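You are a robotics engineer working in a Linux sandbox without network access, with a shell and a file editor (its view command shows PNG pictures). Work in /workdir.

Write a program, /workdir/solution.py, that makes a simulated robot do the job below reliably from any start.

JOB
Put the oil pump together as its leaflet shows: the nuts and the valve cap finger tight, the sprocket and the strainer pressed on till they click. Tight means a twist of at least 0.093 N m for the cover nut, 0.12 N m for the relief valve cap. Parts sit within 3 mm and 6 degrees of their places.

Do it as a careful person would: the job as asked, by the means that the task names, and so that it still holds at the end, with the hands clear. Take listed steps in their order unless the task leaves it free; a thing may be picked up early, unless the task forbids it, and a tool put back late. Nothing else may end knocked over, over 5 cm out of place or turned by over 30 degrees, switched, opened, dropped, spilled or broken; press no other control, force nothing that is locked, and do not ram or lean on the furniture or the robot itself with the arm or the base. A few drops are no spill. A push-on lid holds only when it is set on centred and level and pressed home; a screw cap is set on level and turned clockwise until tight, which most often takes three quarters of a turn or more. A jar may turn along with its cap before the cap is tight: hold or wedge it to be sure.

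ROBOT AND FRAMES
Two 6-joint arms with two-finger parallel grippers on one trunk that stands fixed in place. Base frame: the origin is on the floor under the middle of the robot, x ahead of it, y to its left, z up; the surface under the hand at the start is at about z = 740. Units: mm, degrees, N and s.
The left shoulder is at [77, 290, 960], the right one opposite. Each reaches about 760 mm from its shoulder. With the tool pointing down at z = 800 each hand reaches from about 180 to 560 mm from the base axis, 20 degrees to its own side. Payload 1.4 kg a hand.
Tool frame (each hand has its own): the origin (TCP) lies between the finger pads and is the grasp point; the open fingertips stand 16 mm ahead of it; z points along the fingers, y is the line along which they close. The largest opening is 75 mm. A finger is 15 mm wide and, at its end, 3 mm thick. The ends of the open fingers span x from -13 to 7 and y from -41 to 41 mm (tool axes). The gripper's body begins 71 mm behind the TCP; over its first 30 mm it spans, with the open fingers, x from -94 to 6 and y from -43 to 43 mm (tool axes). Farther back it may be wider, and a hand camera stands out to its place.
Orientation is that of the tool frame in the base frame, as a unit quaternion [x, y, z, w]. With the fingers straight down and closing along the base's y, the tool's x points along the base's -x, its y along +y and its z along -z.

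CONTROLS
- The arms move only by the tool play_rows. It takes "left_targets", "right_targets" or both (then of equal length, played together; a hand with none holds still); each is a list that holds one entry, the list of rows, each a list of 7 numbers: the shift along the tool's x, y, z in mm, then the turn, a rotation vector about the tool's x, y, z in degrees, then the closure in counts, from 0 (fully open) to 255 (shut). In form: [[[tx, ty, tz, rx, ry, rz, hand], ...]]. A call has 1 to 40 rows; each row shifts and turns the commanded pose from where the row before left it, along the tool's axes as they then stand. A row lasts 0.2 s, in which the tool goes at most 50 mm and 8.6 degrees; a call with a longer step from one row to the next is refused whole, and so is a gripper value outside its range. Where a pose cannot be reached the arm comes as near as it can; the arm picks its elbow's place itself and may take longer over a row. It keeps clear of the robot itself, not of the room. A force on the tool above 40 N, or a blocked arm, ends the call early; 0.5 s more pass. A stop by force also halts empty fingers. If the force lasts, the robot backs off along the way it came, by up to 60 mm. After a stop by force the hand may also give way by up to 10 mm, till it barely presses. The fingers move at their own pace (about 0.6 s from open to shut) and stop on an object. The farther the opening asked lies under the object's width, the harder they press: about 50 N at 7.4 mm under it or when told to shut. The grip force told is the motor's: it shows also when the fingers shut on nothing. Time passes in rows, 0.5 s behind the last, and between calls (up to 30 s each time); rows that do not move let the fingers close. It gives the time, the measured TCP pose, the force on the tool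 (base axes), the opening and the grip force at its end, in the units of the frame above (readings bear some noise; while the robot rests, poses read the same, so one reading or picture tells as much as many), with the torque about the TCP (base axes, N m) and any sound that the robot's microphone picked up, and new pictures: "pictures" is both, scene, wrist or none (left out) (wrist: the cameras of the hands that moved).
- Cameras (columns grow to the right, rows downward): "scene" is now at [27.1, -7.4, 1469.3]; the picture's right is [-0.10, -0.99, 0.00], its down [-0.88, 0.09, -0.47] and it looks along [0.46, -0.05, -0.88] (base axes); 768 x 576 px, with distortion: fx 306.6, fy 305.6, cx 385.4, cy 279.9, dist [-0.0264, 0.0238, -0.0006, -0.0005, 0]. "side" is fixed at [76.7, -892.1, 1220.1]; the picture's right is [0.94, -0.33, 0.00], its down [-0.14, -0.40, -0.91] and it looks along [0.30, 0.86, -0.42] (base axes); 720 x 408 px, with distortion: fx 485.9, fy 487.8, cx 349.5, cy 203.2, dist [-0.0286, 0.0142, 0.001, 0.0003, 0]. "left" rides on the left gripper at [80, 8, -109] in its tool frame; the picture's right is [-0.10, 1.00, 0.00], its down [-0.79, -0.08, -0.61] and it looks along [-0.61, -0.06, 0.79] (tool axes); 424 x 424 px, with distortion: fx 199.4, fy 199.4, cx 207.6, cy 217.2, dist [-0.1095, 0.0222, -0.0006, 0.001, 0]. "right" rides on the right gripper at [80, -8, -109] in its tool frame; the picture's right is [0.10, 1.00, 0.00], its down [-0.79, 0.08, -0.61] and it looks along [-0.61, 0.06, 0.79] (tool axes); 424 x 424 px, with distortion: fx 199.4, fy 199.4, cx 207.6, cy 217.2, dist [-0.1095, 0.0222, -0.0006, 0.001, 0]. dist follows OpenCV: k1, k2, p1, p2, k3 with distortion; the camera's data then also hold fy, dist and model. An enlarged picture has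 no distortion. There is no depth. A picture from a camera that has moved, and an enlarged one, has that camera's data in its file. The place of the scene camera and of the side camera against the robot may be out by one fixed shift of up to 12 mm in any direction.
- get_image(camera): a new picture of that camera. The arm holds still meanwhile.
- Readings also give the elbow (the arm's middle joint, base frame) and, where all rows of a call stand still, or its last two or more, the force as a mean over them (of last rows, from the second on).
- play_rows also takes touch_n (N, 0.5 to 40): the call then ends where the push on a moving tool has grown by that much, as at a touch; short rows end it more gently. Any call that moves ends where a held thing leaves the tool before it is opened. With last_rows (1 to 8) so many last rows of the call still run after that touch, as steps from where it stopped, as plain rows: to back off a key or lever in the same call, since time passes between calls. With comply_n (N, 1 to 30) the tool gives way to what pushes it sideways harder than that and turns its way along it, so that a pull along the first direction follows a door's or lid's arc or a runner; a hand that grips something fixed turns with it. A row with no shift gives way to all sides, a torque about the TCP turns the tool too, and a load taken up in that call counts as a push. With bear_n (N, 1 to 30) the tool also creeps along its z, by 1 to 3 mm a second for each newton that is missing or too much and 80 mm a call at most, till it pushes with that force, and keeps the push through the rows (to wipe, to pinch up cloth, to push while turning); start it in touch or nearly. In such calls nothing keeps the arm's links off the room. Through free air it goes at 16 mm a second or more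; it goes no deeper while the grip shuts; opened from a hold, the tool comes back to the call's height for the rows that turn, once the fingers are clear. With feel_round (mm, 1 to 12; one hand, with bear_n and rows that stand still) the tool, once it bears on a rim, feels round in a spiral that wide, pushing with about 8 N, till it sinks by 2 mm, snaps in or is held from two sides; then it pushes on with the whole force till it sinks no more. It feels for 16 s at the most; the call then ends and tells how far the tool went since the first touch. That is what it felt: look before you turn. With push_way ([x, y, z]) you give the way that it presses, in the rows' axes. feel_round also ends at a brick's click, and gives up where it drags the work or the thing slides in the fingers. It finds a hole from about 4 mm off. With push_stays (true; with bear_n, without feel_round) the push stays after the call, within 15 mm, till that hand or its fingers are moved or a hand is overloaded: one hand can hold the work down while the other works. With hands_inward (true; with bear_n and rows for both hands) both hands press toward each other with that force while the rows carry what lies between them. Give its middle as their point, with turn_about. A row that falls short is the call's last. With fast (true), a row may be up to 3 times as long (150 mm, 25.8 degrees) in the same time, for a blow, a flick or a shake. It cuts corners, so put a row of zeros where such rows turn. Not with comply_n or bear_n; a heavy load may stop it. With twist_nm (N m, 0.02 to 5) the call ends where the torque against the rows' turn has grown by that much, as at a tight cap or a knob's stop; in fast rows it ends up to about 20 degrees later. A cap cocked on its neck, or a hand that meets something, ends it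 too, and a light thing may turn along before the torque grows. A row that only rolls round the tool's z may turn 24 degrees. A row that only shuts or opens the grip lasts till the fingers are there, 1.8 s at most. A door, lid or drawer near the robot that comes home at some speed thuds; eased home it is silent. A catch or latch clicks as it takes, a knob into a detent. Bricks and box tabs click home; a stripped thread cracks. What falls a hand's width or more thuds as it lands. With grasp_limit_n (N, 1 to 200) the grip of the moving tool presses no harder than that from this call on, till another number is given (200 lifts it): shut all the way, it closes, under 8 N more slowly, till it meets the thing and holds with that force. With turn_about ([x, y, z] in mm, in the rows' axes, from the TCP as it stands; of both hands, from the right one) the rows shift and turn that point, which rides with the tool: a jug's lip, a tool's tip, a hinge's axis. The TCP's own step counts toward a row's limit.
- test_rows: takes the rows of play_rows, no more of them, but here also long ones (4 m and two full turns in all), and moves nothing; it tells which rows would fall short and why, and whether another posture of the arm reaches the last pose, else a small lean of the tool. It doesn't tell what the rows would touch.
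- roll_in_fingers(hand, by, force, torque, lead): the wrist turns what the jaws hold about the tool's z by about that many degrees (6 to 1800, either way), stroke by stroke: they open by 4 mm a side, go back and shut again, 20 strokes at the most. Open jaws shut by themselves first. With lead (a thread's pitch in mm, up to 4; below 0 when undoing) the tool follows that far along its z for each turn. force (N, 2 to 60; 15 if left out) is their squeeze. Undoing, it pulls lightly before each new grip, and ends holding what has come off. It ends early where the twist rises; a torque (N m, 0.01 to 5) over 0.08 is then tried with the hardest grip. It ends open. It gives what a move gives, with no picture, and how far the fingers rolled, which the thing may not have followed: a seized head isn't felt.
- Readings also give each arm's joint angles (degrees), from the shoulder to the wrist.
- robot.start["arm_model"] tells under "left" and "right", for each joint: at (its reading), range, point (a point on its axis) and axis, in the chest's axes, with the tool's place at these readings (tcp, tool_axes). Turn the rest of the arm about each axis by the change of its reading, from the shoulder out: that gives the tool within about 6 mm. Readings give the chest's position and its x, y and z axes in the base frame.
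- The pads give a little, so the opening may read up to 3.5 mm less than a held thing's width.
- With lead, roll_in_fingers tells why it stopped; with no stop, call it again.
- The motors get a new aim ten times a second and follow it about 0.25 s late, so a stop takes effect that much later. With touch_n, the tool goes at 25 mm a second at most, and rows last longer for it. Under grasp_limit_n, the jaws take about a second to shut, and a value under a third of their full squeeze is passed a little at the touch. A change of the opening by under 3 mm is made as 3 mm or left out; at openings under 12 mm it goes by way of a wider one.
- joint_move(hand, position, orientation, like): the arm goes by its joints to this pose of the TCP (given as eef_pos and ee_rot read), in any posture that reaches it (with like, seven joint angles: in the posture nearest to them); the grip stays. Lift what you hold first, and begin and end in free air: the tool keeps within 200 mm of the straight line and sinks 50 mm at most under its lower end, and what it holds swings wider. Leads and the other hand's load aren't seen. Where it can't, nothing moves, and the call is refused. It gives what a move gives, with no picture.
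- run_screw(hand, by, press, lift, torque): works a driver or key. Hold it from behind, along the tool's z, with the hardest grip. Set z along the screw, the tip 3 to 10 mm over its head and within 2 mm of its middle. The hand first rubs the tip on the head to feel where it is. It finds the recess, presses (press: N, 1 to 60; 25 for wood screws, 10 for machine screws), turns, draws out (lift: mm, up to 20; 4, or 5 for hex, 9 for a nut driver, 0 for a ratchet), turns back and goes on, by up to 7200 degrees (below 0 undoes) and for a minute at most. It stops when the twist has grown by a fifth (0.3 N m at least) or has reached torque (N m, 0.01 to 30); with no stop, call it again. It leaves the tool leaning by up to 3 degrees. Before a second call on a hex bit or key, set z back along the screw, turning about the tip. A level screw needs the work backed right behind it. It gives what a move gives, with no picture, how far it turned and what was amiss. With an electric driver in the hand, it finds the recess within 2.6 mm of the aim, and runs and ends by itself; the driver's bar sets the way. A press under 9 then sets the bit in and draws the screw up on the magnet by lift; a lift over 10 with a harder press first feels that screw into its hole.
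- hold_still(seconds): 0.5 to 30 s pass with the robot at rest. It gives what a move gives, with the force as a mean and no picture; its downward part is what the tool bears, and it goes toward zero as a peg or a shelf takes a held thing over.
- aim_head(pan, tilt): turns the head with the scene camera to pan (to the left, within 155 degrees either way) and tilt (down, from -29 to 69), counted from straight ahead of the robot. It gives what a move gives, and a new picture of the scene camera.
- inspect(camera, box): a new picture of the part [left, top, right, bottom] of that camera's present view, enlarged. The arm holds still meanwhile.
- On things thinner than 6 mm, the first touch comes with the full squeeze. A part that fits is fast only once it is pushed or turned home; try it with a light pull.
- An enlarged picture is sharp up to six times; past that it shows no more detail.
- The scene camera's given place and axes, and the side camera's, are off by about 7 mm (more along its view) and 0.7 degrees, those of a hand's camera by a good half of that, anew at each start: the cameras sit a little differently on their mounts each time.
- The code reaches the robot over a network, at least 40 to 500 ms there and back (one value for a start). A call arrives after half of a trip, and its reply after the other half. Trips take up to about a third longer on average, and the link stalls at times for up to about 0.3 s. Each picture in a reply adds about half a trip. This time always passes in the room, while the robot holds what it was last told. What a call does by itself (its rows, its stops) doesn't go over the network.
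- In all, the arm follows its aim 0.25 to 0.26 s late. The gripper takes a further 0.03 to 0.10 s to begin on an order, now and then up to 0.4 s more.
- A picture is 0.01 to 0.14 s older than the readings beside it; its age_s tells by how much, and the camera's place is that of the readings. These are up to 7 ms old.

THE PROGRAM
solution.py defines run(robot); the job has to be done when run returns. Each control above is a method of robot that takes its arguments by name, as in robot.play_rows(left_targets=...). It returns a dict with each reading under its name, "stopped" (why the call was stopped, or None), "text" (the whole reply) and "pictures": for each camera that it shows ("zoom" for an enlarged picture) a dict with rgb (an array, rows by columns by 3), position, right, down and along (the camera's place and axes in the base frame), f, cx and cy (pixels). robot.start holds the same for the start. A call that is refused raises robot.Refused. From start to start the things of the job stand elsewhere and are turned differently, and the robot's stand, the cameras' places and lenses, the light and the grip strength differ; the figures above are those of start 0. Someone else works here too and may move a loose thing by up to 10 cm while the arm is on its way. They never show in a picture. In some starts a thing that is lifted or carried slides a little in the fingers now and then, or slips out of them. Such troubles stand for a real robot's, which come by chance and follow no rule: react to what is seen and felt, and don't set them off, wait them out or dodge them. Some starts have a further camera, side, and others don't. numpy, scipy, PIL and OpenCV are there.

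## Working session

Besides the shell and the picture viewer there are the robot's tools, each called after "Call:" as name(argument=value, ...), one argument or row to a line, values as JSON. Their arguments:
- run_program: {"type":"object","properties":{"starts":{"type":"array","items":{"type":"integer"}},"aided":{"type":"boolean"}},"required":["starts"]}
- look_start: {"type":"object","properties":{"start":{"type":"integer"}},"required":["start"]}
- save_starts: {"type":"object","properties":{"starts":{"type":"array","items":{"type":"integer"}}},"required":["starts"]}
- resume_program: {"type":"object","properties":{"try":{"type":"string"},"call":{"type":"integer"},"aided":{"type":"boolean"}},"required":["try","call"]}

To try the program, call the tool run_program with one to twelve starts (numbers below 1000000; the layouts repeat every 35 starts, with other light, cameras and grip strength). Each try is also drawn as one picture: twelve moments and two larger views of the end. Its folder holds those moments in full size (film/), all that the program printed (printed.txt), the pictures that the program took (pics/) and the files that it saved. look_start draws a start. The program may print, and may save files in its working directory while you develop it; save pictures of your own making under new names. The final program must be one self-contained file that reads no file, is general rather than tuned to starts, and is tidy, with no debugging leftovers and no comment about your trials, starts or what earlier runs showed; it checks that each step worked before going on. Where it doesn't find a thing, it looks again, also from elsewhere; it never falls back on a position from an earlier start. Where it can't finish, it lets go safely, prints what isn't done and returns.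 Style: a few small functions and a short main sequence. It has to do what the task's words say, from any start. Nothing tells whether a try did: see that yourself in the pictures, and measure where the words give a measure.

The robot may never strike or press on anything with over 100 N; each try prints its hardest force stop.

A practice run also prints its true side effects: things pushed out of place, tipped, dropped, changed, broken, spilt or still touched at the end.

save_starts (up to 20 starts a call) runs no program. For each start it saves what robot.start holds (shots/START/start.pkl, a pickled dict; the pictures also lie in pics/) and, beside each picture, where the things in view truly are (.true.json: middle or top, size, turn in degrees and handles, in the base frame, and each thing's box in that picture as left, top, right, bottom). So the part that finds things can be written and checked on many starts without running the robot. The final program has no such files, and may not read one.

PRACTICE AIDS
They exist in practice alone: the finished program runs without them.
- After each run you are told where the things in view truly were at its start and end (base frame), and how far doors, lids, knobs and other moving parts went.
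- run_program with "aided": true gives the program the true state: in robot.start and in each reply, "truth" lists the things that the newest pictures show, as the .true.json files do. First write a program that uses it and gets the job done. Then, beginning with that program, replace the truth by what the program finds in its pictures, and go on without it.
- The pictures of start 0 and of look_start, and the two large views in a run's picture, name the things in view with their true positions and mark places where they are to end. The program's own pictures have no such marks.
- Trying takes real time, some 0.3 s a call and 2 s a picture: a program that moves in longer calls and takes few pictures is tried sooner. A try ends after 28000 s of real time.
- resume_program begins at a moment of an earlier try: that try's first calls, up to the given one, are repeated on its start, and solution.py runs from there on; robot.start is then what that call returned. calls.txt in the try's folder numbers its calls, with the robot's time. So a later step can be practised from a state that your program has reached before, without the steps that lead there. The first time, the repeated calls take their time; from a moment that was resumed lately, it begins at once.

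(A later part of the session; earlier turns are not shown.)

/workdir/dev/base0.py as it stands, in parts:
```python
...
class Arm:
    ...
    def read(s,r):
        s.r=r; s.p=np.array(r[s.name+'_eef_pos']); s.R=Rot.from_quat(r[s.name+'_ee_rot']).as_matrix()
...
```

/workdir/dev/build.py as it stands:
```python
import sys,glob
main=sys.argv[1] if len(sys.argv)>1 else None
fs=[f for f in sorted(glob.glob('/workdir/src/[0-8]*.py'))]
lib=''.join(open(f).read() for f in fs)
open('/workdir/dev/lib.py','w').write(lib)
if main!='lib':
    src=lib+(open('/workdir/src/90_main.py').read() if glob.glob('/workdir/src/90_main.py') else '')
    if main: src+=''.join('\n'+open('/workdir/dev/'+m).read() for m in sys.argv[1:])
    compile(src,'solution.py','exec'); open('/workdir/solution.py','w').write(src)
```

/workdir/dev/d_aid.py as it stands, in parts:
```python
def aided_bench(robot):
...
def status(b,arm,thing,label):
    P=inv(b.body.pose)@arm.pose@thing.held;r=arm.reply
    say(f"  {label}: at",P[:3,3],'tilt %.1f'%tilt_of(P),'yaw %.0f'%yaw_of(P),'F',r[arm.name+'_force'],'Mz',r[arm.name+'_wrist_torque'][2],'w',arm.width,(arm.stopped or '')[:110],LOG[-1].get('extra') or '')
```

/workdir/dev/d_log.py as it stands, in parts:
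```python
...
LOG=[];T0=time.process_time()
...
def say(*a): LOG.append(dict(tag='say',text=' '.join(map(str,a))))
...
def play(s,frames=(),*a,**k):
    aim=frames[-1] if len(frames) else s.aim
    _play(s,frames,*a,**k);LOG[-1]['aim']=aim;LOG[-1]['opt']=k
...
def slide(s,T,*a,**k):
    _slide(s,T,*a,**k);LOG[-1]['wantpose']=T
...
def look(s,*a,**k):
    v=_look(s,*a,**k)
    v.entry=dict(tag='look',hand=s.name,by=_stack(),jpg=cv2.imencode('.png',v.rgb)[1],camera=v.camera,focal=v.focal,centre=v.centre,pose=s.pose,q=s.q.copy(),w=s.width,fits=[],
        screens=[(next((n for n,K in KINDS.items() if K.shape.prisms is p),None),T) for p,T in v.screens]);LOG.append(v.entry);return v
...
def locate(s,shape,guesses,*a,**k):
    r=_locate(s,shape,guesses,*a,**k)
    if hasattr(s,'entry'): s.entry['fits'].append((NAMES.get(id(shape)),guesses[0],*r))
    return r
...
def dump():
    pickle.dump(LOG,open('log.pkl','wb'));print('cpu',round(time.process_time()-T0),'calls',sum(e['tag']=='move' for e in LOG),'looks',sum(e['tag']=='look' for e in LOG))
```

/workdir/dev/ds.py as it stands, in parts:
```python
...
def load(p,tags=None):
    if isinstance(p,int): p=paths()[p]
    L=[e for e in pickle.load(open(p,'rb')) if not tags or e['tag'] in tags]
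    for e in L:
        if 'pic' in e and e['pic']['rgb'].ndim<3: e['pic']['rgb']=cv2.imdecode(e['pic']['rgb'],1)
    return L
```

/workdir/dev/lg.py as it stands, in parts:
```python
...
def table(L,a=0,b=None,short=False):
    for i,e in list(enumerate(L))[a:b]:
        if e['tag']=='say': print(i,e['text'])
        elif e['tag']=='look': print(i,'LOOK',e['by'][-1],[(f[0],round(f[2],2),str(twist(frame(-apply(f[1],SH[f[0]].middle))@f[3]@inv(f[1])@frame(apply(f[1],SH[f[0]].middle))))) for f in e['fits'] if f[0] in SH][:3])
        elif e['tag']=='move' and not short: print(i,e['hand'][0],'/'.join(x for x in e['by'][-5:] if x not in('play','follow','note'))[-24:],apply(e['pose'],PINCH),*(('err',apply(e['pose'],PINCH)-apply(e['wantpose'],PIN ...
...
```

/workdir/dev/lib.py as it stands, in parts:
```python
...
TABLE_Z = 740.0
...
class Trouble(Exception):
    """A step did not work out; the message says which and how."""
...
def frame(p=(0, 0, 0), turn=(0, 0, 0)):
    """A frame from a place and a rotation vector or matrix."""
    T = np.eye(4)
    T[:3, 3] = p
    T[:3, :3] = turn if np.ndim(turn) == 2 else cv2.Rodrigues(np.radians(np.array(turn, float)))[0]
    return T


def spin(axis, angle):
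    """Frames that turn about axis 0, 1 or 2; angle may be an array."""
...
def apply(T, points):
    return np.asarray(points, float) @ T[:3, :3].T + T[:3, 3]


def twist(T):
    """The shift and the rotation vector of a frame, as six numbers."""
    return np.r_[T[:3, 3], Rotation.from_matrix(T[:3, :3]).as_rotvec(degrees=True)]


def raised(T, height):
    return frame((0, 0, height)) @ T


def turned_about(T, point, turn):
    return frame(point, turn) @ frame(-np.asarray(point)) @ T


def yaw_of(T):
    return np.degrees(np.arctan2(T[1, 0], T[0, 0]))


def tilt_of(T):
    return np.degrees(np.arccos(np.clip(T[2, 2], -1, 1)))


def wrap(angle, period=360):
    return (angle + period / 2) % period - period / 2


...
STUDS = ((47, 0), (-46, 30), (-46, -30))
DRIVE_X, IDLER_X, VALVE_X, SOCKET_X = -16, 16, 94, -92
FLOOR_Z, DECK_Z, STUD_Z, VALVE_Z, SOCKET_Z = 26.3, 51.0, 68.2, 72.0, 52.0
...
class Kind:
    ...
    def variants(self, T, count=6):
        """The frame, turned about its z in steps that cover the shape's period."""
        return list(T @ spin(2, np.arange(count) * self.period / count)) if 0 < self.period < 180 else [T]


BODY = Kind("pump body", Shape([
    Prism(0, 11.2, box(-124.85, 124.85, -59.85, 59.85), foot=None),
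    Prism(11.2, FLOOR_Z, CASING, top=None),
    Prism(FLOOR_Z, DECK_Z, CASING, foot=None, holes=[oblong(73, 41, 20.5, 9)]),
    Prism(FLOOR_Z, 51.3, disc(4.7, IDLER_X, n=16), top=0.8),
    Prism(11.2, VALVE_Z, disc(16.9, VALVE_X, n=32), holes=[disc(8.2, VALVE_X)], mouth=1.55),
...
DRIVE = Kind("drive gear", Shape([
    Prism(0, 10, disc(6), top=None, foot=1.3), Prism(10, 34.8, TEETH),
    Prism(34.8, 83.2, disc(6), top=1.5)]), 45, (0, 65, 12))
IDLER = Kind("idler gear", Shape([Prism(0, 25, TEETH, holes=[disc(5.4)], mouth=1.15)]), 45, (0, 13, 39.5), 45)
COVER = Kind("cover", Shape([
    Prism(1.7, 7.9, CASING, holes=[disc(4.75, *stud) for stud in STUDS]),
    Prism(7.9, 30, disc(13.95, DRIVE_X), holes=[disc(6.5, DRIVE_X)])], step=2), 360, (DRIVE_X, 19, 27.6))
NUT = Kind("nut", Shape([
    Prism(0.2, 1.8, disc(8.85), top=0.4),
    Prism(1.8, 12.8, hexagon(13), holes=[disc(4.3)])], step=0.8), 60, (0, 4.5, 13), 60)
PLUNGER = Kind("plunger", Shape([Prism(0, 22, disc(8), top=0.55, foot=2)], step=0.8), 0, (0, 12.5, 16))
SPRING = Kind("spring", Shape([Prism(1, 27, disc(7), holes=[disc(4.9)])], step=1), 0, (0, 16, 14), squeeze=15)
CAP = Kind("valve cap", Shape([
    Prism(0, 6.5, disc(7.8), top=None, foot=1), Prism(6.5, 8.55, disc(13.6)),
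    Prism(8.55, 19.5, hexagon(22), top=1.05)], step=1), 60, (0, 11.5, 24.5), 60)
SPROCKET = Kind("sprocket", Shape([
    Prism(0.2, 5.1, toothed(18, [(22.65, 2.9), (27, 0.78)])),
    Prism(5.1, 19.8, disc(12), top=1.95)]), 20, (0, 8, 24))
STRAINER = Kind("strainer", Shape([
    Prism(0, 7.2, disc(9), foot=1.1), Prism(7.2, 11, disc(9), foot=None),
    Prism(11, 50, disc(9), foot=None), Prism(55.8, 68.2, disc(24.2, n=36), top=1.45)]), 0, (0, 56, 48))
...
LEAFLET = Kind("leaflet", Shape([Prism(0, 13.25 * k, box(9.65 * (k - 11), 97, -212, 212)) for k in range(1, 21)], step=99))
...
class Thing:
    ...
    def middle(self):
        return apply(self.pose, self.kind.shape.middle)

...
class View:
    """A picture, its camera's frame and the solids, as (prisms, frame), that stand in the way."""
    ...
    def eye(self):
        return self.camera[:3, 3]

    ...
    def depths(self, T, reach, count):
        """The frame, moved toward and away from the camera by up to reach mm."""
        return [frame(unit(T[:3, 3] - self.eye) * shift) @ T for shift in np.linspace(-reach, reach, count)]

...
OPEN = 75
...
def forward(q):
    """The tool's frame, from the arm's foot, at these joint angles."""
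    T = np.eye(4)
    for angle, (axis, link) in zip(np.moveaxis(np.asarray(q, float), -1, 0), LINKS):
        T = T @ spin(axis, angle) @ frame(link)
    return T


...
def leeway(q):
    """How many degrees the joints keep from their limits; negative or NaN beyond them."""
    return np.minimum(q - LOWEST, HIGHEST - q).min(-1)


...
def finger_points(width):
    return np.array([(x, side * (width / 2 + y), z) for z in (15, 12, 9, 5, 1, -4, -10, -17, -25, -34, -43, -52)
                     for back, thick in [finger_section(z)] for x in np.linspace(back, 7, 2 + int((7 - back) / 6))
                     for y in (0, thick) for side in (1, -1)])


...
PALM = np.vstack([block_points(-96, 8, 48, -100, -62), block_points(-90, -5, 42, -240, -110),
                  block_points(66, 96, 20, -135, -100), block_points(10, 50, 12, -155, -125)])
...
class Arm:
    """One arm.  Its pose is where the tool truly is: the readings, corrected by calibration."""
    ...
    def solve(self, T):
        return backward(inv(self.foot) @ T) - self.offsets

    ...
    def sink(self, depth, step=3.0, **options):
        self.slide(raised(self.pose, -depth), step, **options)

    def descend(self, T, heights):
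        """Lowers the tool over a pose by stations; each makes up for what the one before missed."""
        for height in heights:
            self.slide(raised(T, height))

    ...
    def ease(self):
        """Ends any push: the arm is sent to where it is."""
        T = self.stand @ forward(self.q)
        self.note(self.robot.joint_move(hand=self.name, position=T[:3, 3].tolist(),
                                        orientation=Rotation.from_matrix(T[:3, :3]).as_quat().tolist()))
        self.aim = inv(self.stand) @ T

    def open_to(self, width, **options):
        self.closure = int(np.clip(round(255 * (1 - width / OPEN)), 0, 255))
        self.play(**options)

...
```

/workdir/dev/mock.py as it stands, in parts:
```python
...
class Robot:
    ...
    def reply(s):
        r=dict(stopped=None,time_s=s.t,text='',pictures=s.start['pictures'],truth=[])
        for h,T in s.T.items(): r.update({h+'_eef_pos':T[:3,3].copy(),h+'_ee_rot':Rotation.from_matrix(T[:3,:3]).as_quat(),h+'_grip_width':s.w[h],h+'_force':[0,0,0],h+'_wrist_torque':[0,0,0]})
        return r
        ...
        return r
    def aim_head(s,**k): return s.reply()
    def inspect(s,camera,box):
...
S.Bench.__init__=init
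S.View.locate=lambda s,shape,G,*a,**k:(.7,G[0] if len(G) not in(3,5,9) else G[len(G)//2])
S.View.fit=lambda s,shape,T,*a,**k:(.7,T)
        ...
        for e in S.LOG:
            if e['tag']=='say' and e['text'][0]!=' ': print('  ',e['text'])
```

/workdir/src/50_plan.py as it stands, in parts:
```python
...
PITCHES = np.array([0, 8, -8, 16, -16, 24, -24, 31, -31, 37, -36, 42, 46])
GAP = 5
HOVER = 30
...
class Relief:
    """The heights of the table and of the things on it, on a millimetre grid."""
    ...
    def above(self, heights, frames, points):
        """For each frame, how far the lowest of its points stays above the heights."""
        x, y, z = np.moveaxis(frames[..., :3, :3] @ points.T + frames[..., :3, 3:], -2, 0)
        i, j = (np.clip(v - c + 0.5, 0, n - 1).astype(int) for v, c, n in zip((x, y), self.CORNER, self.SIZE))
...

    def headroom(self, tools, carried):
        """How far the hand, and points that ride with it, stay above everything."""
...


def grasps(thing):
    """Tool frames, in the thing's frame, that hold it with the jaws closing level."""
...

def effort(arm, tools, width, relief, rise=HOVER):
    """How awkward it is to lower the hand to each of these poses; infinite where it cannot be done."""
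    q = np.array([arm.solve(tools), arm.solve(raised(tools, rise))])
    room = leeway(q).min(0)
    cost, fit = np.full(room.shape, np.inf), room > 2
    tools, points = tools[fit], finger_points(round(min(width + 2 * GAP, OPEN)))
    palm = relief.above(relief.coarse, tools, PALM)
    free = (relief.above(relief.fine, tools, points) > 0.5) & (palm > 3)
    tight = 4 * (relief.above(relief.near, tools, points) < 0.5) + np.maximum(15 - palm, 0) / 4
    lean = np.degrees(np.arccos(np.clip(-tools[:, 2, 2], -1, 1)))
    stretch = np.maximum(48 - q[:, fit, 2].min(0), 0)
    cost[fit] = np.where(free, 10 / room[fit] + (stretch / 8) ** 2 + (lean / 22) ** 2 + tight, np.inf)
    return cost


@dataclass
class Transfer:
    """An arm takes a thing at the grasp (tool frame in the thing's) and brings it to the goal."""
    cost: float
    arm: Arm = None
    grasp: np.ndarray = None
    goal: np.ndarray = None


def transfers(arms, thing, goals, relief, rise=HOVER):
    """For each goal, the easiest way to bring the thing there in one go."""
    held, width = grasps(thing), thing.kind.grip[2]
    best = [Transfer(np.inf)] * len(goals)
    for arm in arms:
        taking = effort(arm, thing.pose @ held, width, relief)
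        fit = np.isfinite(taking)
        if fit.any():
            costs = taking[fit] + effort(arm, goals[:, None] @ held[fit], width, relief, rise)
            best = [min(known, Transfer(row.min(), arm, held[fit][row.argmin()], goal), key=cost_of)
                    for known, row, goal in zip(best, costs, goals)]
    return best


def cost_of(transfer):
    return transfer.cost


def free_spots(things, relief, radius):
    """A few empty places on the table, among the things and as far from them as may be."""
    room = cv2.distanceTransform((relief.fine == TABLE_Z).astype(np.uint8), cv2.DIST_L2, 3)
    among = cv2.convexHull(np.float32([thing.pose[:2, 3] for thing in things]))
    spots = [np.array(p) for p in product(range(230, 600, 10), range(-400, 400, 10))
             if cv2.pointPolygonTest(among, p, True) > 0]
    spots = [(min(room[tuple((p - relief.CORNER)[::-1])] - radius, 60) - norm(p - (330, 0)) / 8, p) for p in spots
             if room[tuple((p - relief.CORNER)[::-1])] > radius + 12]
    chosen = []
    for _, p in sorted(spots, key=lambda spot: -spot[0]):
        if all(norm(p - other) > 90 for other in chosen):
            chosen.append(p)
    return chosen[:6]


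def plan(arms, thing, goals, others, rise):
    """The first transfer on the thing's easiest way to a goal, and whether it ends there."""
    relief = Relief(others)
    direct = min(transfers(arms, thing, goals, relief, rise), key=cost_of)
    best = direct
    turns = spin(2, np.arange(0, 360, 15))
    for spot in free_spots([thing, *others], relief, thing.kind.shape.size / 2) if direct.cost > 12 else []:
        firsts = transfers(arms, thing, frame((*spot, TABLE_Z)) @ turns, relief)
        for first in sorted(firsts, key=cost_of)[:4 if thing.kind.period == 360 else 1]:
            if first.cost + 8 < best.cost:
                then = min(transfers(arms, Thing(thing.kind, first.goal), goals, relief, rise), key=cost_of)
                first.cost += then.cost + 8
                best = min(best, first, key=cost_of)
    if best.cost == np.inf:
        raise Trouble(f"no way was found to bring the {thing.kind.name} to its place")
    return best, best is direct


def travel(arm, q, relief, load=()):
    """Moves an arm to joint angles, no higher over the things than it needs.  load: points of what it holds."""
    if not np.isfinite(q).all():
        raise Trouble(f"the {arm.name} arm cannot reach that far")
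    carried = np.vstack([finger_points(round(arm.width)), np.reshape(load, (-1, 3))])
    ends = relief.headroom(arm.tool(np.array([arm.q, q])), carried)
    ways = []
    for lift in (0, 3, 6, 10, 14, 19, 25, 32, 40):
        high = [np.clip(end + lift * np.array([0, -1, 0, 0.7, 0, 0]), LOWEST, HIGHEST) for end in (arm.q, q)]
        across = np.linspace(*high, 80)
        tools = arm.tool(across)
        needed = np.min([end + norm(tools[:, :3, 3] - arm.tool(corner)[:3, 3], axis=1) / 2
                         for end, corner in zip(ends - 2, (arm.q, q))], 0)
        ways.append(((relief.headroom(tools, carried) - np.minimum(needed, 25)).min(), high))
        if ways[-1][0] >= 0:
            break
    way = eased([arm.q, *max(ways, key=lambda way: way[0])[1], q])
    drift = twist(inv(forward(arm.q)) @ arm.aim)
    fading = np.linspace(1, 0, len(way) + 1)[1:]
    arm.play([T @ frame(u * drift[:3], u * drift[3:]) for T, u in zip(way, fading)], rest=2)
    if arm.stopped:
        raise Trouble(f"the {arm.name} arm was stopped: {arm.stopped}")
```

```bash
cd /workdir; export OPENBLAS_NUM_THREADS=1; python3 - <<'E'
p='src/50_plan.py'
s=open(p).read()
a=s.index('def effort(');b=s.index('def cost_of(')
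s=s[:a]+'''def effort(arm, tools, width, relief, rise=HOVER):
    """How awkward it is to lower the hand to each of these poses; infinite where it cannot be done."""
    q = np.array([arm.solve(tools), arm.solve(raised(tools, rise))])
    room = leeway(q).min(0)
    cost, fit = np.full(room.shape, np.inf), room > 3
    tools, points = tools[fit], finger_points(round(min(width + 2 * GAP, OPEN)))
    palm = relief.above(relief.coarse, tools, PALM)
    free = (relief.above(relief.fine, tools, points) > 0.5) & (palm > 3)
    tight = 4 * (relief.above(relief.near, tools, points) < 0.5) + np.maximum(15 - palm, 0) / 4
    lean = np.degrees(np.arccos(np.clip(-tools[:, 2, 2], -1, 1)))
    stretch = np.maximum(55 - q[:, fit, 2].min(0), 0)
    cost[fit] = np.where(free, 16 / room[fit] + (stretch / 8) ** 2 + (lean / 22) ** 2 + tight, np.inf)
    return cost


@dataclass
class Transfer:
    """An arm takes a thing at the grasp (tool frame in the thing's) and brings it to the goal."""
    cost: float
    arm: Arm = None
    grasp: np.ndarray = None
    goal: np.ndarray = None


def transfers(arms, thing, goals, relief, rise=HOVER, turns=(0,)):
    """For each goal, the easiest way to bring the thing there in one go and to give it the turns."""
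    held, width = grasps(thing), thing.kind.grip[2]
    best = [Transfer(np.inf)] * len(goals)
    for arm in arms:
        taking = effort(arm, thing.pose @ held, width, relief)
        fit = np.isfinite(taking)
        if fit.any():
            tools = goals[:, None, None] @ spin(2, turns)[:, None] @ held[fit]
            costs = taking[fit] + effort(arm, tools, width, relief, rise).max(1)
            best = [min(known, Transfer(row.min(), arm, held[fit][row.argmin()], goal), key=cost_of)
                    for known, row, goal in zip(best, costs, goals)]
    return best


'''+s[b:]
a=s.index('def plan(');b=s.index('def travel(')
s=s[:a]+'''def rests(thing, others, relief):
    """For some free spots, the poses in which the thing could be put down there: upright, or as it lies."""
    stances = [np.eye(4)]
    if tilt_of(thing.pose) > 60:
        stances.append(frame((*-thing.middle[:2], -TABLE_Z)) @ thing.pose)
    return [frame((*spot, TABLE_Z)) @ spin(2, np.arange(0, 360, 20)) @ stance
            for spot in free_spots([thing, *others], relief, thing.kind.shape.size / 2) for stance in stances]


def plan(arms, thing, goals, others, *needs):
    """The first transfer on the thing's easiest way to a goal, and whether it ends there."""
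    relief = Relief(others)
    best = direct = min(transfers(arms, thing, goals, relief, *needs), key=cost_of)
    for poses in rests(thing, others, relief) if direct.cost > 14 else []:
        alike = tilt_of(poses[0]) < 1 and thing.kind.period < 360
        for first in sorted(transfers(arms, thing, poses, relief), key=cost_of)[:1 if alike else None]:
            if first.cost + 8 < best.cost:
                then = min(transfers(arms, Thing(thing.kind, first.goal), goals, relief, *needs), key=cost_of)
                first.cost += then.cost + 8
                best = min(best, first, key=cost_of)
    if best.cost == np.inf:
        raise Trouble(f"no way was found to bring the {thing.kind.name} to its place")
    return best, best is direct


'''+s[b:]
s=s.replace("return chosen[:6]","return chosen[:5]")
open(p,'w').write(s)
E
cat > src/70_skills.py <<'E'
# ---------------------------------------------------------------- handling

class Bench:
    """The arms and what is known of the things on the table."""

    def __init__(self, robot):
        self.robot, self.arms = robot, [Arm(robot, "left"), Arm(robot, "right")]
        self.body, self.things = None, []

    def besides(self, thing):
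        return [other for other in self.things if other is not thing]

    def screens(self, thing):
        """The solids that may hide some of a thing."""
        return [other.solid for other in self.besides(thing) if other.kind is not LEAFLET
                and norm(other.middle - thing.middle) < (other.kind.shape.size + thing.kind.shape.size) / 2 + 90]

    def park(self, *arms):
        for arm in arms:
            if abs(arm.q - arm.parking).max() > 3:
                travel(arm, arm.parking, Relief(self.things))

    def hover(self, arm, tool, height, load=None):
        """Brings the tool over a pose, as near to that height above it as the arm reaches."""
        self.park(*(other for other in self.arms if other is not arm))
        q = arm.solve(np.array([raised(tool, h) for h in np.linspace(height, 0, 12)]))
        carried = () if load is None else apply(load.held, load.kind.shape.points[::7])
        travel(arm, q[np.argmax(leeway(q) > 1)], Relief(self.besides(load)), carried)


def spot(bench, arm, thing, reach):
    """Looks at a resting thing with the hand's camera and corrects its pose."""
    shape, upright = thing.kind.shape, tilt_of(thing.pose) < 3
    view = arm.look(thing.middle, shape.size + 2 * reach, bench.screens(thing))
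    guesses = [turned_about(T, thing.middle, (0, 0, angle))
               for T in thing.kind.variants(thing.pose) for angle in ((0,) if upright else (0, -12, 12))]
    lean = 0.2 if upright else 3
    score, pose = view.locate(shape, guesses, reach, (15, 15, 1, lean, lean, 15))
    if score < 0.4:
        raise Trouble(f"the {thing.kind.name} is not where it was")
    thing.pose = pose


def regard(arm, thing):
    """Looks at the thing in the hand and corrects how it is held."""
    shape, thing.pose = thing.kind.shape, arm.pose @ thing.held
    view = arm.look(thing.middle, shape.size + 16)
    score, pose = view.locate(shape, view.depths(thing.pose, 4, 3), 6, (3, 1, 1, 1, 3, 3), arm.pose[:3, :3], level=False)
    if score < 0.35:
        raise Trouble(f"the {thing.kind.name} is not seen in the hand")
    thing.pose, thing.held = pose, inv(arm.pose) @ pose


def nearest_grasp(thing, tool):
    """The thing's grasp that comes nearest to a tool pose."""
    tools = thing.pose @ grasps(thing)
    return tools[np.argmax((tools[:, :3, :3] * tool[:3, :3]).sum((1, 2)))]


def grip(arm, thing):
    arm.open_to(0, grasp_limit_n=thing.kind.squeeze)
    if abs(arm.width + 1 - thing.kind.grip[2]) > 3.5:
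        raise Trouble(f"the fingers missed the {thing.kind.name}")
    thing.held = inv(arm.pose) @ thing.pose


def take(bench, thing, arm, grasp):
    """Picks a thing up and lifts it clear of what is around it."""
    tool = thing.pose @ grasp
    arm.open_to(thing.kind.grip[2] + 2 * GAP)
    bench.hover(arm, tool, HOVER)
    spot(bench, arm, thing, 10)
    arm.descend(nearest_grasp(thing, tool), (18, 8, 0))
    grip(arm, thing)
    relief = Relief(bench.besides(thing))
    arm.sink(min(relief.above(relief.fine, thing.pose, thing.kind.shape.points), 0) - HOVER, 8)
    regard(arm, thing)


def release(arm, thing):
    thing.pose, thing.held = arm.pose @ thing.held, None
    arm.ease()
    arm.open_to(arm.width + 2 * GAP)


def lower(arm, z):
    """Lowers the tool to a height, or till it rests on something.  Returns how far it stays above."""
    for _ in range(20):
        before = arm.pose[2, 3]
        if before < z + 1:
            break
        arm.sink(min(before - z, 10))
        if arm.stopped or arm.pose[2, 3] - (arm.foot @ arm.aim @ inv(forward(arm.q)) @ forward(arm.q + arm.offsets))[2, 3] > 7:
            break
    return arm.pose[2, 3] - z


def set_down(bench, thing, arm, goal):
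    """Puts the held thing on the table."""
    bench.hover(arm, goal @ inv(thing.held), HOVER, thing)
    regard(arm, thing)
    tool = goal @ inv(thing.held)
    arm.descend(tool, (15, 7))
    lower(arm, tool[2, 3] - 8)
    release(arm, thing)
    arm.sink(-HOVER, 8)
    thing.pose = goal


# ---------------------------------------------------------------- assembling

@dataclass
class Place:
    """Where on the body a part goes.  The heights are those of the part's foot: home, where it starts
    to go in, and as far as the hand can take it.  It fits every period degrees from yaw (0: anyhow).
    It is screwed home if it has a thread's lead, and pressed home if it clicks."""
    kind: Kind
    x: float
    y: float
    home: float
    mouth: float
    release: float
    period: float = 0
    yaw: float = 0
    lead: float = 0
    clicks: bool = False

    def at(self, z, yaw=0):
        return frame((self.x, self.y, z), (0, 0, self.yaw + yaw))


def fetch(bench, thing, place):
    """Picks a part up, by way of a better spot if need be, and holds it over its place.  Returns the arm."""
    goals = np.array([bench.body.pose @ place.at(place.release, yaw) for yaw in np.arange(0, 360, place.period or 10)])
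    rise = max(place.mouth, DECK_Z) + 20 - place.release
    needs = bench.besides(thing), rise, (0, -40, -80) if place.lead else (0,)
    for _ in range(3):
        transfer, _ = plan(bench.arms, thing, goals, *needs)
        bench.hover(transfer.arm, thing.pose @ transfer.grasp, 80)
        spot(bench, transfer.arm, thing, 25)
        transfer, final = plan(bench.arms, thing, goals, *needs)
        take(bench, thing, transfer.arm, transfer.grasp)
        if final:
            bench.hover(transfer.arm, transfer.goal @ inv(thing.held), rise, thing)
            return transfer.arm
        set_down(bench, thing, transfer.arm, transfer.goal)
    raise Trouble(f"the {thing.kind.name} could not be brought to its place")


def sight_body(bench, arm, thing, place):
    """The body's pose as the hand's camera sees it from here."""
    screens = [other.solid for other in bench.things if other.fitted or other is thing]
    view = arm.look(apply(bench.body.pose, (0.8 * place.x, place.y, DECK_Z)), 190, screens)
    score, pose = view.locate(BODY.shape, [bench.body.pose], 6, (2, 2, 2, 0.2, 0.2, 0.2), level=False)
    if score < 0.3:
        raise Trouble("the pump body is not seen")
    return pose


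def aim(bench, arm, thing, place):
    """The tool pose that holds the part upright at its place's mouth."""
    regard(arm, thing)
    body = sight_body(bench, arm, thing, place)
    yaw = yaw_of(inv(body @ place.at(0)) @ thing.pose)
    return body @ place.at(place.mouth, yaw - wrap(yaw, place.period) if place.period else yaw) @ inv(thing.held)


def insert(bench, arm, thing, place):
    """Lets the held part down into its place as far as it goes with a light push."""
    for _ in range(3):
        arm.descend(aim(bench, arm, thing, place), (14, 9))
        tool = aim(bench, arm, thing, place)
        arm.descend(tool, (6, 4, 2))
        relief = Relief(bench.besides(thing))
        room = relief.above(relief.fine, tool, finger_points(round(arm.width + 2))) - 2
        depth = min(place.mouth - place.release, room)
        floor = tool[2, 3] - depth
        over = 6 * (depth + 6 < room and (place.home == place.release or place.lead > 0 or place.clicks))
        short = lower(arm, floor - over) - over
        if short > 2.5:
            arm.bear(5, feel_round=3)
            arm.ease()
            short = lower(arm, floor - over) - over
        if short <= 2.5:
            return
        arm.ease()
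        arm.slide(raised(tool, 20))
    raise Trouble(f"the {thing.kind.name} does not go into its place")


def press(arm, thing):
    """Presses the held part down, ever harder, till it clicks."""
    for force in (8, 14, 20, 25, 30):
        arm.bear(force, rest=8)


def swing(arm, axis, angle, step=8):
    """Commanded frames that turn the tool about the upright line through a point."""
    now, count = forward(arm.q), int(np.ceil(abs(angle) / step))
    frames = forward(arm.solve(np.array([turned_about(arm.pose, axis, (0, 0, angle * (k + 1) / count)) for k in range(count)])))
    frames[:, :3, :3] = arm.aim[:3, :3] @ now[:3, :3].T @ frames[:, :3, :3]
    frames[:, :3, 3] += arm.aim[:3, 3] - now[:3, 3]
    return frames


def start_thread(bench, arm, thing):
    """Gives the held part its first turn, pressing it on lightly."""
    axis, angles = (arm.pose @ thing.held)[:3, 3], np.arange(10, 181, 10)
    tools = np.array([turned_about(arm.pose, axis, (0, 0, -angle)) for angle in angles])
    relief = Relief(bench.besides(thing))
    free = np.cumprod((leeway(arm.solve(tools)) > 2) & (relief.headroom(tools, np.zeros((0, 3))) > 0)).astype(bool)
    if free.any():
        arm.bear(6, swing(arm, axis, -angles[free][-1]), 1, twist_nm=TWIST)


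def settle(bench, arm, thing, place):
    """Looks how a part sits in its place.  Returns how far it is above home."""
    body, shape = sight_body(bench, arm, thing, place), thing.kind.shape
    yaw = yaw_of(inv(body @ place.at(0)) @ thing.pose)
    top = max(place.release, min(place.mouth, place.home + 25)) + 2
    guesses = [T for z in np.arange(place.home, top, 3) for T in thing.kind.variants(body @ place.at(z, yaw), 3)]
    view = arm.look(apply(body @ place.at((place.home + top) / 2), shape.middle), shape.size + 10 + top - place.home, bench.screens(thing))
    score, pose = view.locate(shape, guesses, 1.5, (0.3, 0.3, 3, 1, 1, 8), level=False)
    if score < 0.35:
        raise Trouble(f"the {thing.kind.name} is not seen in its place")
    thing.pose = bench.body.pose @ inv(body) @ pose
    return (inv(body) @ pose)[2, 3] - place.home


def stroke_range(bench, thing, place):
    """The arm, its pose at a stroke's end and the stroke's length that suit screwing best."""
    home, step = Thing(thing.kind, bench.body.pose @ place.at(place.home)), 10
    tools = home.pose @ spin(2, np.arange(0, 360, step))[:, None] @ grasps(home)[:len(PITCHES)]
    relief, best = Relief(bench.besides(thing)), (np.inf,)
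    for arm in bench.arms:
        efforts = effort(arm, tools, thing.kind.grip[2], relief)
        for length in (60, 120, 180):
            costs = np.max([np.roll(efforts, -k, 0) for k in range(length // step + 1)], 0) + 400 / length
            if costs.min() < best[0]:
                best = costs.min(), arm, tools[np.unravel_index(costs.argmin(), costs.shape)], length
    if best[0] == np.inf:
        raise Trouble(f"no way was found to turn the {thing.kind.name}")
    return best[1:]


def heading(tool):
    """The direction on the table, in degrees, along which the jaws close."""
    return np.degrees(np.arctan2(tool[1, 1], tool[0, 1]))


def tighten(bench, thing, place, high):
    """Screws a part down, stroke by stroke, till it twice resists the twist at its seat."""
    arm, last, length = stroke_range(bench, thing, place)
    axis, wide, tight = (bench.body.pose @ place.at(0))[:3, 3], thing.kind.grip[2] + 2 * GAP + 2, 0

    def next_stroke():
        angle = length + 4 - (heading(last) + length + 4 - 90 - yaw_of(thing.pose)) % 60
        return angle + 60 * (angle < 25), raised(last, high)

    angle, end = next_stroke()
    arm.open_to(wide)
    bench.hover(arm, turned_about(end, axis, (0, 0, angle)), HOVER)
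    arm.descend(turned_about(end, axis, (0, 0, angle)), (16, 6, 0))
    for stroke in range(int(3 * 360 * (place.mouth - place.home) / place.lead / length)):
        grip(arm, thing)
        before = heading(arm.pose)
        arm.play(swing(arm, axis, -angle), twist_nm=TWIST)
        stopped, turned = arm.stopped, (before - heading(arm.pose) + 20) % 360 - 20
        say(f'   stroke {turned:.0f} of {angle:.0f}');status(bench, arm, thing, 'stroke')
        thing.pose, thing.held = turned_about(thing.pose, axis, (0, 0, heading(arm.pose) - 90 - yaw_of(thing.pose))), None
        arm.open_to(wide)
        high = max(high - place.lead * turned / 360, 0)
        if stopped or stroke % 2:
            high = settle(bench, arm, thing, place)
        tight = tight + 1 if stopped and high < 1.5 else 0
        if tight == 2:
            break
        if not tight:
            angle, end = next_stroke()
            arm.play(swing(arm, axis, angle - (heading(arm.pose) - heading(end) + 60) % 360 + 60))
            arm.slide(turned_about(end, axis, (0, 0, angle)))
        else:
            angle = 25
    arm.sink(-HOVER, 8)
    if tight < 2:
        raise Trouble(f"the {thing.kind.name} does not get tight")


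TWIST = 0.2


def mount(bench, thing, place):
    """Puts a part in its place and makes sure that it is home."""
    arm = fetch(bench, thing, place)
    insert(bench, arm, thing, place)
    status(bench, arm, thing, 'inserted')
    if place.clicks:
        press(arm, thing)
    if place.lead:
        start_thread(bench, arm, thing)
    status(bench, arm, thing, 'release')
    release(arm, thing)
    arm.sink(-HOVER, 8)
    thing.pose = bench.body.pose @ place.at(place.home, yaw_of(inv(bench.body.pose @ place.at(0)) @ thing.pose))
    thing.fitted = True
    high = 0 if place.kind is PLUNGER else settle(bench, arm, thing, place)
    if place.lead:
        tighten(bench, thing, place, high)
E
cat > dev/d_e3.py <<'E'
_settle=settle
def settle(b,arm,t,place):
    h=_settle(b,arm,t,place);say('  seen %.2f'%LOG[-1]['fits'][0][2],'high %.1f'%h,twist(inv(b.body.pose)@t.pose));return h
_bear=Arm.bear
def bear(arm,f,*a,**k):
    _bear(arm,f,*a,**k);t=next((t for t in B[0].things if t.held is not None),None)
    if t: status(B[0],arm,t,f'bear {f} {list(k)}')
Arm.bear=bear
B=[]
def run(robot):
  try:
    b=aided_bench(robot);x=round(b.body.pose[0,3]);B.append(b)
    D,I,C=Place(DRIVE,DRIVE_X,0,16.2,41.3,16.2),Place(IDLER,IDLER_X,0,26.3,51.3,40,45),Place(COVER,0,0,52,99.5,52,360)
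    N=[Place(NUT,*s,59.8,68.2,67,lead=1.25) for s in STUDS]
    P,S,V=Place(PLUNGER,VALVE_X,0,16,72,62),Place(SPRING,VALVE_X,0,38,71,58),Place(CAP,VALVE_X,0,65.6,72,70.5,lead=1.5)
    K,R=Place(SPROCKET,DRIVE_X,0,84,99.5,94,clicks=True),Place(STRAINER,SOCKET_X,0,36,52,46,clicks=True)
    for place in EXP[x](D,I,C,N,P,S,V,K,R):
        if place is I: place.yaw=22.5-yaw_of(inv(b.body.pose)@t.pose)
        try: t=first(b,place.kind);say('>>',t.kind.name,'t',b.arms[0].reply['time_s']);mount(b,t,place)
        except Trouble as e:
            say('TROUBLE',e)
            for a in b.arms:
                if abs(a.q-a.parking).max()>5: a.ease();a.open_to(min(a.width+10,75));a.sink(-30,8)
            for u in b.things: u.held=None
    b.park(*b.arms)
  except (Trouble,robot.Refused) as e: say('TROUBLE',e)
  except Exception: say(traceback.format_exc()[-900:]);traceback.print_exc()
  finally: dump()
EXP={491:lambda D,I,C,N,P,S,V,K,R:[R,P,S,V],340:lambda D,I,C,N,P,S,V,K,R:[P,S,V,R],431:lambda D,I,C,N,P,S,V,K,R:[D,I,C,N[1]],460:lambda D,I,C,N,P,S,V,K,R:[D,I,C,K,R],
 487:lambda D,I,C,N,P,S,V,K,R:[D,C,N[0],K],514:lambda D,I,C,N,P,S,V,K,R:[D,I,C,K,R]}
E
python3 - <<'E'
s=open('/workdir/dev/mock.py').read()
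s=s.replace("    def aim_head(","    def joint_move(s,hand,position,orientation): s.t+=1;return s.reply()\n    def aim_head(")
open('/workdir/dev/mock.py','w').write(s)
E
cd dev; python3 build.py d_log.py d_aid.py d_e3.py; timeout 500 python3 mock.py 28 13 19 32 0 16 | cut -c1-170
```

```text
cpu 1 calls 46 looks 27
start 28 time 146 looks 29
   left cal [0. 0. 0. 0. 0. 0. 0. 0.] off [0. 0. 0. 0. 0. 0.] mag 1.0000 mount [ 0.  0. -0.]
   right cal [0. 0. 0. 0. 0. 0. 0. 0.] off [0. 0. 0. 0. 0. 0.] mag 1.0000 mount [ 0.  0. -0.]
   >> strainer t 51.2
   plan strainer right final=True cost 4.7 lean 31>31 q [-13.  46.  81.  22.   4.   6.] [38. 48. 67. 34.  1.  1.] 0.0s
   plan strainer right final=True cost 4.7 lean 31>31 q [-13.  46.  81.  22.   4.   6.] [38. 48. 67. 34.  1.  1.] 0.0s
   Traceback (most recent call last):
  File "/workdir/solution.py", line 1221, in run
    try: t=first(b,place.kind);say('>>',t.kind.name,'t',b.arms[0].reply['time_s']);mount(b,t,place)
                                                                                   ~~~~~^^^^^^^^^^^
  File "/workdir/solution.py", line 1127, in mount
    high = 0 if place.kind is PLUNGER else settle(bench, arm, thing, place)
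                                           ~~~~~~^^^^^^^^^^^^^^^^^^^^^^^^^^
  File "/workdir/solution.py", line 1205, in settle
    h=_settle(b,arm,t,place);say('  seen %.2f'%LOG[-1]['fits'][0][2],'high %.1f'%h,twist(inv(b.body.pose)@t.pose));return h
                                               ~~~~~~~~~~~~~~~^^^
IndexError: list index out of range

cpu 2 calls 61 looks 34
start 13 time 194 looks 38
   left cal [0. 0. 0. 0. 0. 0. 0. 0.] off [0. 0. 0. 0. 0. 0.] mag 1.0000 mount [ 0.  0. -0.]
   right cal [0. 0. 0. 0. 0. 0. 0. 0.] off [0. 0. 0. 0. 0. 0.] mag 1.0000 mount [ 0.  0. -0.]
   >> plunger t 57.4
   plan plunger right final=True cost 3.9 lean 24>24 q [-14.  11. 147.  23. -24. -94.] [51. 56. 57. 43.  1.  2.] 0.0s
   plan plunger right final=True cost 3.9 lean 24>24 q [-14.  11. 147.  23. -24. -94.] [51. 56. 57. 43.  1.  2.] 0.0s
   >> spring t 57.4
   plan spring left final=True cost 3.1 lean 24>24 q [-20.  59.  64.  33.  -2.  -5.] [-29.  23. 114.  23. -11. -26.] 0.0s
   plan spring left final=True cost 3.1 lean 24>24 q [-20.  59.  64.  33.  -2.  -5.] [-29.  23. 114.  23. -11. -26.] 0.0s
   Traceback (most recent call last):
  File "/workdir/solution.py", line 1221, in run
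    try: t=first(b,place.kind);say('>>',t.kind.name,'t',b.arms[0].reply['time_s']);mount(b,t,place)
                                                                                   ~~~~~^^^^^^^^^^^
  File "/workdir/solution.py", line 1127, in mount
    high = 0 if place.kind is PLUNGER else settle(bench, arm, thing, place)
                                           ~~~~~~^^^^^^^^^^^^^^^^^^^^^^^^^^
  File "/workdir/solution.py", line 1205, in settle
    h=_settle(b,arm,t,place);say('  seen %.2f'%LOG[-1]['fits'][0][2],'high %.1f'%h,twist(inv(b.body.pose)@t.pose));return h
                                               ~~~~~~~~~~~~~~~^^^
IndexError: list index out of range

cpu 3 calls 43 looks 27
start 19 time 143 looks 30
   left cal [0. 0. 0. 0. 0. 0. 0. 0.] off [0. 0. 0. 0. 0. 0.] mag 1.0000 mount [ 0.  0. -0.]
   right cal [0. 0. 0. 0. 0. 0. 0. 0.] off [0. 0. 0. 0. 0. 0.] mag 1.0000 mount [ 0.  0. -0.]
   >> drive gear t 55.7
   plan drive gear left final=True cost 2.2 lean 16>16 q [-9. 54. 61. 49. -0. -1.] [-40.  46.  72.  46.   1.   3.] 0.0s
   plan drive gear left final=True cost 2.2 lean 16>16 q [-9. 54. 61. 49. -0. -1.] [-40.  46.  72.  46.   1.   3.] 0.0s
   Traceback (most recent call last):
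  File "/workdir/solution.py", line 1221, in run
    try: t=first(b,place.kind);say('>>',t.kind.name,'t',b.arms[0].reply['time_s']);mount(b,t,place)
                                                                                   ~~~~~^^^^^^^^^^^
  File "/workdir/solution.py", line 1127, in mount
    high = 0 if place.kind is PLUNGER else settle(bench, arm, thing, place)
                                           ~~~~~~^^^^^^^^^^^^^^^^^^^^^^^^^^
  File "/workdir/solution.py", line 1205, in settle
    h=_settle(b,arm,t,place);say('  seen %.2f'%LOG[-1]['fits'][0][2],'high %.1f'%h,twist(inv(b.body.pose)@t.pose));return h
                                               ~~~~~~~~~~~~~~~^^^
IndexError: list index out of range

cpu 4 calls 43 looks 27
start 32 time 139 looks 30
   left cal [0. 0. 0. 0. 0. 0. 0. 0.] off [0. 0. 0. 0. 0. 0.] mag 1.0000 mount [ 0.  0. -0.]
   right cal [0. 0. 0. 0. 0. 0. 0. 0.] off [0. 0. 0. 0. 0. 0.] mag 1.0000 mount [ 0.  0. -0.]
   >> drive gear t 52.5
   plan drive gear left final=True cost 1.8 lean 0>0 q [-33.  30. 104.  46.  -0. -57.] [ -27.   48.   70.   62.   -0. -102.] 0.1s
   plan drive gear left final=True cost 1.8 lean 0>0 q [-33.  30. 104.  46.  -0. -57.] [ -27.   48.   70.   62.   -0. -102.] 0.1s
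   Traceback (most recent call last):
  File "/workdir/solution.py", line 1221, in run
    try: t=first(b,place.kind);say('>>',t.kind.name,'t',b.arms[0].reply['time_s']);mount(b,t,place)
                                                                                   ~~~~~^^^^^^^^^^^
  File "/workdir/solution.py", line 1127, in mount
    high = 0 if place.kind is PLUNGER else settle(bench, arm, thing, place)
                                           ~~~~~~^^^^^^^^^^^^^^^^^^^^^^^^^^
  File "/workdir/solution.py", line 1205, in settle
    h=_settle(b,arm,t,place);say('  seen %.2f'%LOG[-1]['fits'][0][2],'high %.1f'%h,twist(inv(b.body.pose)@t.pose));return h
                                               ~~~~~~~~~~~~~~~^^^
IndexError: list index out of range

cpu 5 calls 43 looks 27
start 0 time 141 looks 30
   left cal [0. 0. 0. 0. 0. 0. 0. 0.] off [0. 0. 0. 0. 0. 0.] mag 1.0000 mount [ 0.  0. -0.]
   right cal [0. 0. 0. 0. 0. 0. 0. 0.] off [0. 0. 0. 0. 0. 0.] mag 1.0000 mount [ 0.  0. -0.]
   >> drive gear t 50.900000000000006
   plan drive gear left final=True cost 4.9 lean 31>31 q [-6. 55. 62. 32.  3.  5.] [-39.  44.  80.  26.   0.   0.] 0.0s
   plan drive gear left final=True cost 4.9 lean 31>31 q [-6. 55. 62. 32.  3.  5.] [-39.  44.  80.  26.   0.   0.] 0.0s
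   Traceback (most recent call last):
  File "/workdir/solution.py", line 1221, in run
    try: t=first(b,place.kind);say('>>',t.kind.name,'t',b.arms[0].reply['time_s']);mount(b,t,place)
                                                                                   ~~~~~^^^^^^^^^^^
  File "/workdir/solution.py", line 1127, in mount
    high = 0 if place.kind is PLUNGER else settle(bench, arm, thing, place)
                                           ~~~~~~^^^^^^^^^^^^^^^^^^^^^^^^^^
  File "/workdir/solution.py", line 1205, in settle
    h=_settle(b,arm,t,place);say('  seen %.2f'%LOG[-1]['fits'][0][2],'high %.1f'%h,twist(inv(b.body.pose)@t.pose));return h
                                               ~~~~~~~~~~~~~~~^^^
IndexError: list index out of range

cpu 6 calls 43 looks 27
start 16 time 142 looks 30
   left cal [0. 0. 0. 0. 0. 0. 0. 0.] off [0. 0. 0. 0. 0. 0.] mag 1.0000 mount [ 0.  0. -0.]
   right cal [0. 0. 0. 0. 0. 0. 0. 0.] off [0. 0. 0. 0. 0. 0.] mag 1.0000 mount [ 0.  0. -0.]
   >> drive gear t 51.1
   plan drive gear right final=True cost 3.2 lean 24>24 q [31. 54. 63. 39.  1.  1.] [18. 34. 94. 28. -1. -3.] 0.0s
   plan drive gear right final=True cost 3.2 lean 24>24 q [31. 54. 63. 39.  1.  1.] [18. 34. 94. 28. -1. -3.] 0.0s
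   Traceback (most recent call last):
  File "/workdir/solution.py", line 1221, in run
    try: t=first(b,place.kind);say('>>',t.kind.name,'t',b.arms[0].reply['time_s']);mount(b,t,place)
                                                                                   ~~~~~^^^^^^^^^^^
  File "/workdir/solution.py", line 1127, in mount
    high = 0 if place.kind is PLUNGER else settle(bench, arm, thing, place)
                                           ~~~~~~^^^^^^^^^^^^^^^^^^^^^^^^^^
  File "/workdir/solution.py", line 1205, in settle
    h=_settle(b,arm,t,place);say('  seen %.2f'%LOG[-1]['fits'][0][2],'high %.1f'%h,twist(inv(b.body.pose)@t.pose));return h
                                               ~~~~~~~~~~~~~~~^^^
IndexError: list index out of range
Traceback (most recent call last):
  File "/workdir/solution.py", line 1221, in run
    try: t=first(b,place.kind);say('>>',t.kind.name,'t',b.arms[0].reply['time_s']);mount(b,t,place)
                                                                                   ~~~~~^^^^^^^^^^^
  File "/workdir/solution.py", line 1127, in mount
    high = 0 if place.kind is PLUNGER else settle(bench, arm, thing, place)
                                           ~~~~~~^^^^^^^^^^^^^^^^^^^^^^^^^^
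  File "/workdir/solution.py", line 1205, in settle
    h=_settle(b,arm,t,place);say('  seen %.2f'%LOG[-1]['fits'][0][2],'high %.1f'%h,twist(inv(b.body.pose)@t.pose));return h
                                               ~~~~~~~~~~~~~~~^^^
IndexError: list index out of range
Traceback (most recent call last):
  File "/workdir/solution.py", line 1221, in run
    try: t=first(b,place.kind);say('>>',t.kind.name,'t',b.arms[0].reply['time_s']);mount(b,t,place)
                                                                                   ~~~~~^^^^^^^^^^^
  File "/workdir/solution.py", line 1127, in mount
    high = 0 if place.kind is PLUNGER else settle(bench, arm, thing, place)
                                           ~~~~~~^^^^^^^^^^^^^^^^^^^^^^^^^^
  File "/workdir/solution.py", line 1205, in settle
    h=_settle(b,arm,t,place);say('  seen %.2f'%LOG[-1]['fits'][0][2],'high %.1f'%h,twist(inv(b.body.pose)@t.pose));return h
                                               ~~~~~~~~~~~~~~~^^^
IndexError: list index out of range
Traceback (most recent call last):
  File "/workdir/solution.py", line 1221, in run
    try: t=first(b,place.kind);say('>>',t.kind.name,'t',b.arms[0].reply['time_s']);mount(b,t,place)
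                                                                                   ~~~~~^^^^^^^^^^^
  File "/workdir/solution.py", line 1127, in mount
    high = 0 if place.kind is PLUNGER else settle(bench, arm, thing, place)
                                           ~~~~~~^^^^^^^^^^^^^^^^^^^^^^^^^^
  File "/workdir/solution.py", line 1205, in settle
    h=_settle(b,arm,t,place);say('  seen %.2f'%LOG[-1]['fits'][0][2],'high %.1f'%h,twist(inv(b.body.pose)@t.pose));return h
                                               ~~~~~~~~~~~~~~~^^^
IndexError: list index out of range
Traceback (most recent call last):
  File "/workdir/solution.py", line 1221, in run
    try: t=first(b,place.kind);say('>>',t.kind.name,'t',b.arms[0].reply['time_s']);mount(b,t,place)
                                                                                   ~~~~~^^^^^^^^^^^
  File "/workdir/solution.py", line 1127, in mount
    high = 0 if place.kind is PLUNGER else settle(bench, arm, thing, place)
                                           ~~~~~~^^^^^^^^^^^^^^^^^^^^^^^^^^
  File "/workdir/solution.py", line 1205, in settle
    h=_settle(b,arm,t,place);say('  seen %.2f'%LOG[-1]['fits'][0][2],'high %.1f'%h,twist(inv(b.body.pose)@t.pose));return h
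                                               ~~~~~~~~~~~~~~~^^^
IndexError: list index out of range
Traceback (most recent call last):
  File "/workdir/solution.py", line 1221, in run
    try: t=first(b,place.kind);say('>>',t.kind.name,'t',b.arms[0].reply['time_s']);mount(b,t,place)
                                                                                   ~~~~~^^^^^^^^^^^
  File "/workdir/solution.py", line 1127, in mount
    high = 0 if place.kind is PLUNGER else settle(bench, arm, thing, place)
                                           ~~~~~~^^^^^^^^^^^^^^^^^^^^^^^^^^
  File "/workdir/solution.py", line 1205, in settle
    h=_settle(b,arm,t,place);say('  seen %.2f'%LOG[-1]['fits'][0][2],'high %.1f'%h,twist(inv(b.body.pose)@t.pose));return h
                                               ~~~~~~~~~~~~~~~^^^
IndexError: list index out of range
Traceback (most recent call last):
  File "/workdir/solution.py", line 1221, in run
    try: t=first(b,place.kind);say('>>',t.kind.name,'t',b.arms[0].reply['time_s']);mount(b,t,place)
                                                                                   ~~~~~^^^^^^^^^^^
  File "/workdir/solution.py", line 1127, in mount
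    high = 0 if place.kind is PLUNGER else settle(bench, arm, thing, place)
                                           ~~~~~~^^^^^^^^^^^^^^^^^^^^^^^^^^
  File "/workdir/solution.py", line 1205, in settle
    h=_settle(b,arm,t,place);say('  seen %.2f'%LOG[-1]['fits'][0][2],'high %.1f'%h,twist(inv(b.body.pose)@t.pose));return h
                                               ~~~~~~~~~~~~~~~^^^
IndexError: list index out of range
```

```bash
cd /workdir; export OPENBLAS_NUM_THREADS=1; python3 - <<'E'
def sub(path,a,b):
    s=open(path).read();assert s.count(a)>=1,(path,a);open(path,'w').write(s.replace(a,b,1))
sub('src/70_skills.py',"arm.pose[2, 3] - (arm.foot @ arm.aim @ inv(forward(arm.q)) @ forward(arm.q + arm.offsets))[2, 3] > 7","forward(arm.q)[2, 3] - arm.aim[2, 3] > 7")
sub('dev/mock.py',"S.View.locate=lambda s,shape,G,*a,**k:(.7,G[0] if len(G) not in(3,5,9) else G[len(G)//2])","""def loc(s,shape,G,*a,**k):
    T=G[len(G)//2] if len(G) in(3,5,9) and np.allclose(G[0][:3,:3],G[-1][:3,:3]) else G[0]
    if hasattr(s,'entry'): s.entry['fits'].append(('x',T,.7,T))
    return .7,T
S.View.locate=loc""")
sub('dev/mock.py',"if e['tag']=='say' and e['text'][0]!=' ': print('  ',e['text'])","if e['tag']=='say' and (e['text'][:5] in('TROUB','Trace') or os.environ.get('V') and e['text'][0]!=' '): print('  ',e['text'])")
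sub('dev/d_e3.py',"DRIVE_X,0,84,","DRIVE_X,0,82,")
sub('dev/d_e3.py',"SOCKET_X,0,36,","SOCKET_X,0,28,")
sub('dev/d_e3.py',";traceback.print_exc()","")
E
cd dev; python3 build.py d_log.py d_aid.py d_e3.py; timeout 500 python3 mock.py 28 13 19 32 0 16 2>&1| cut -c1-170 | head -40
```

```text
cpu 2 calls 154 looks 66
start 28 time 410 looks 68
cpu 4 calls 114 looks 53
start 13 time 328 looks 57
   TROUBLE no way was found to bring the strainer to its place
cpu 6 calls 89 looks 45
start 19 time 244 looks 48
   TROUBLE no way was found to bring the nut to its place
cpu 8 calls 134 looks 63
start 32 time 353 looks 66
cpu 10 calls 93 looks 45
start 0 time 261 looks 48
   TROUBLE no way was found to bring the nut to its place
cpu 12 calls 135 looks 58
start 16 time 352 looks 61
   TROUBLE no way was found to bring the idler gear to its place
```

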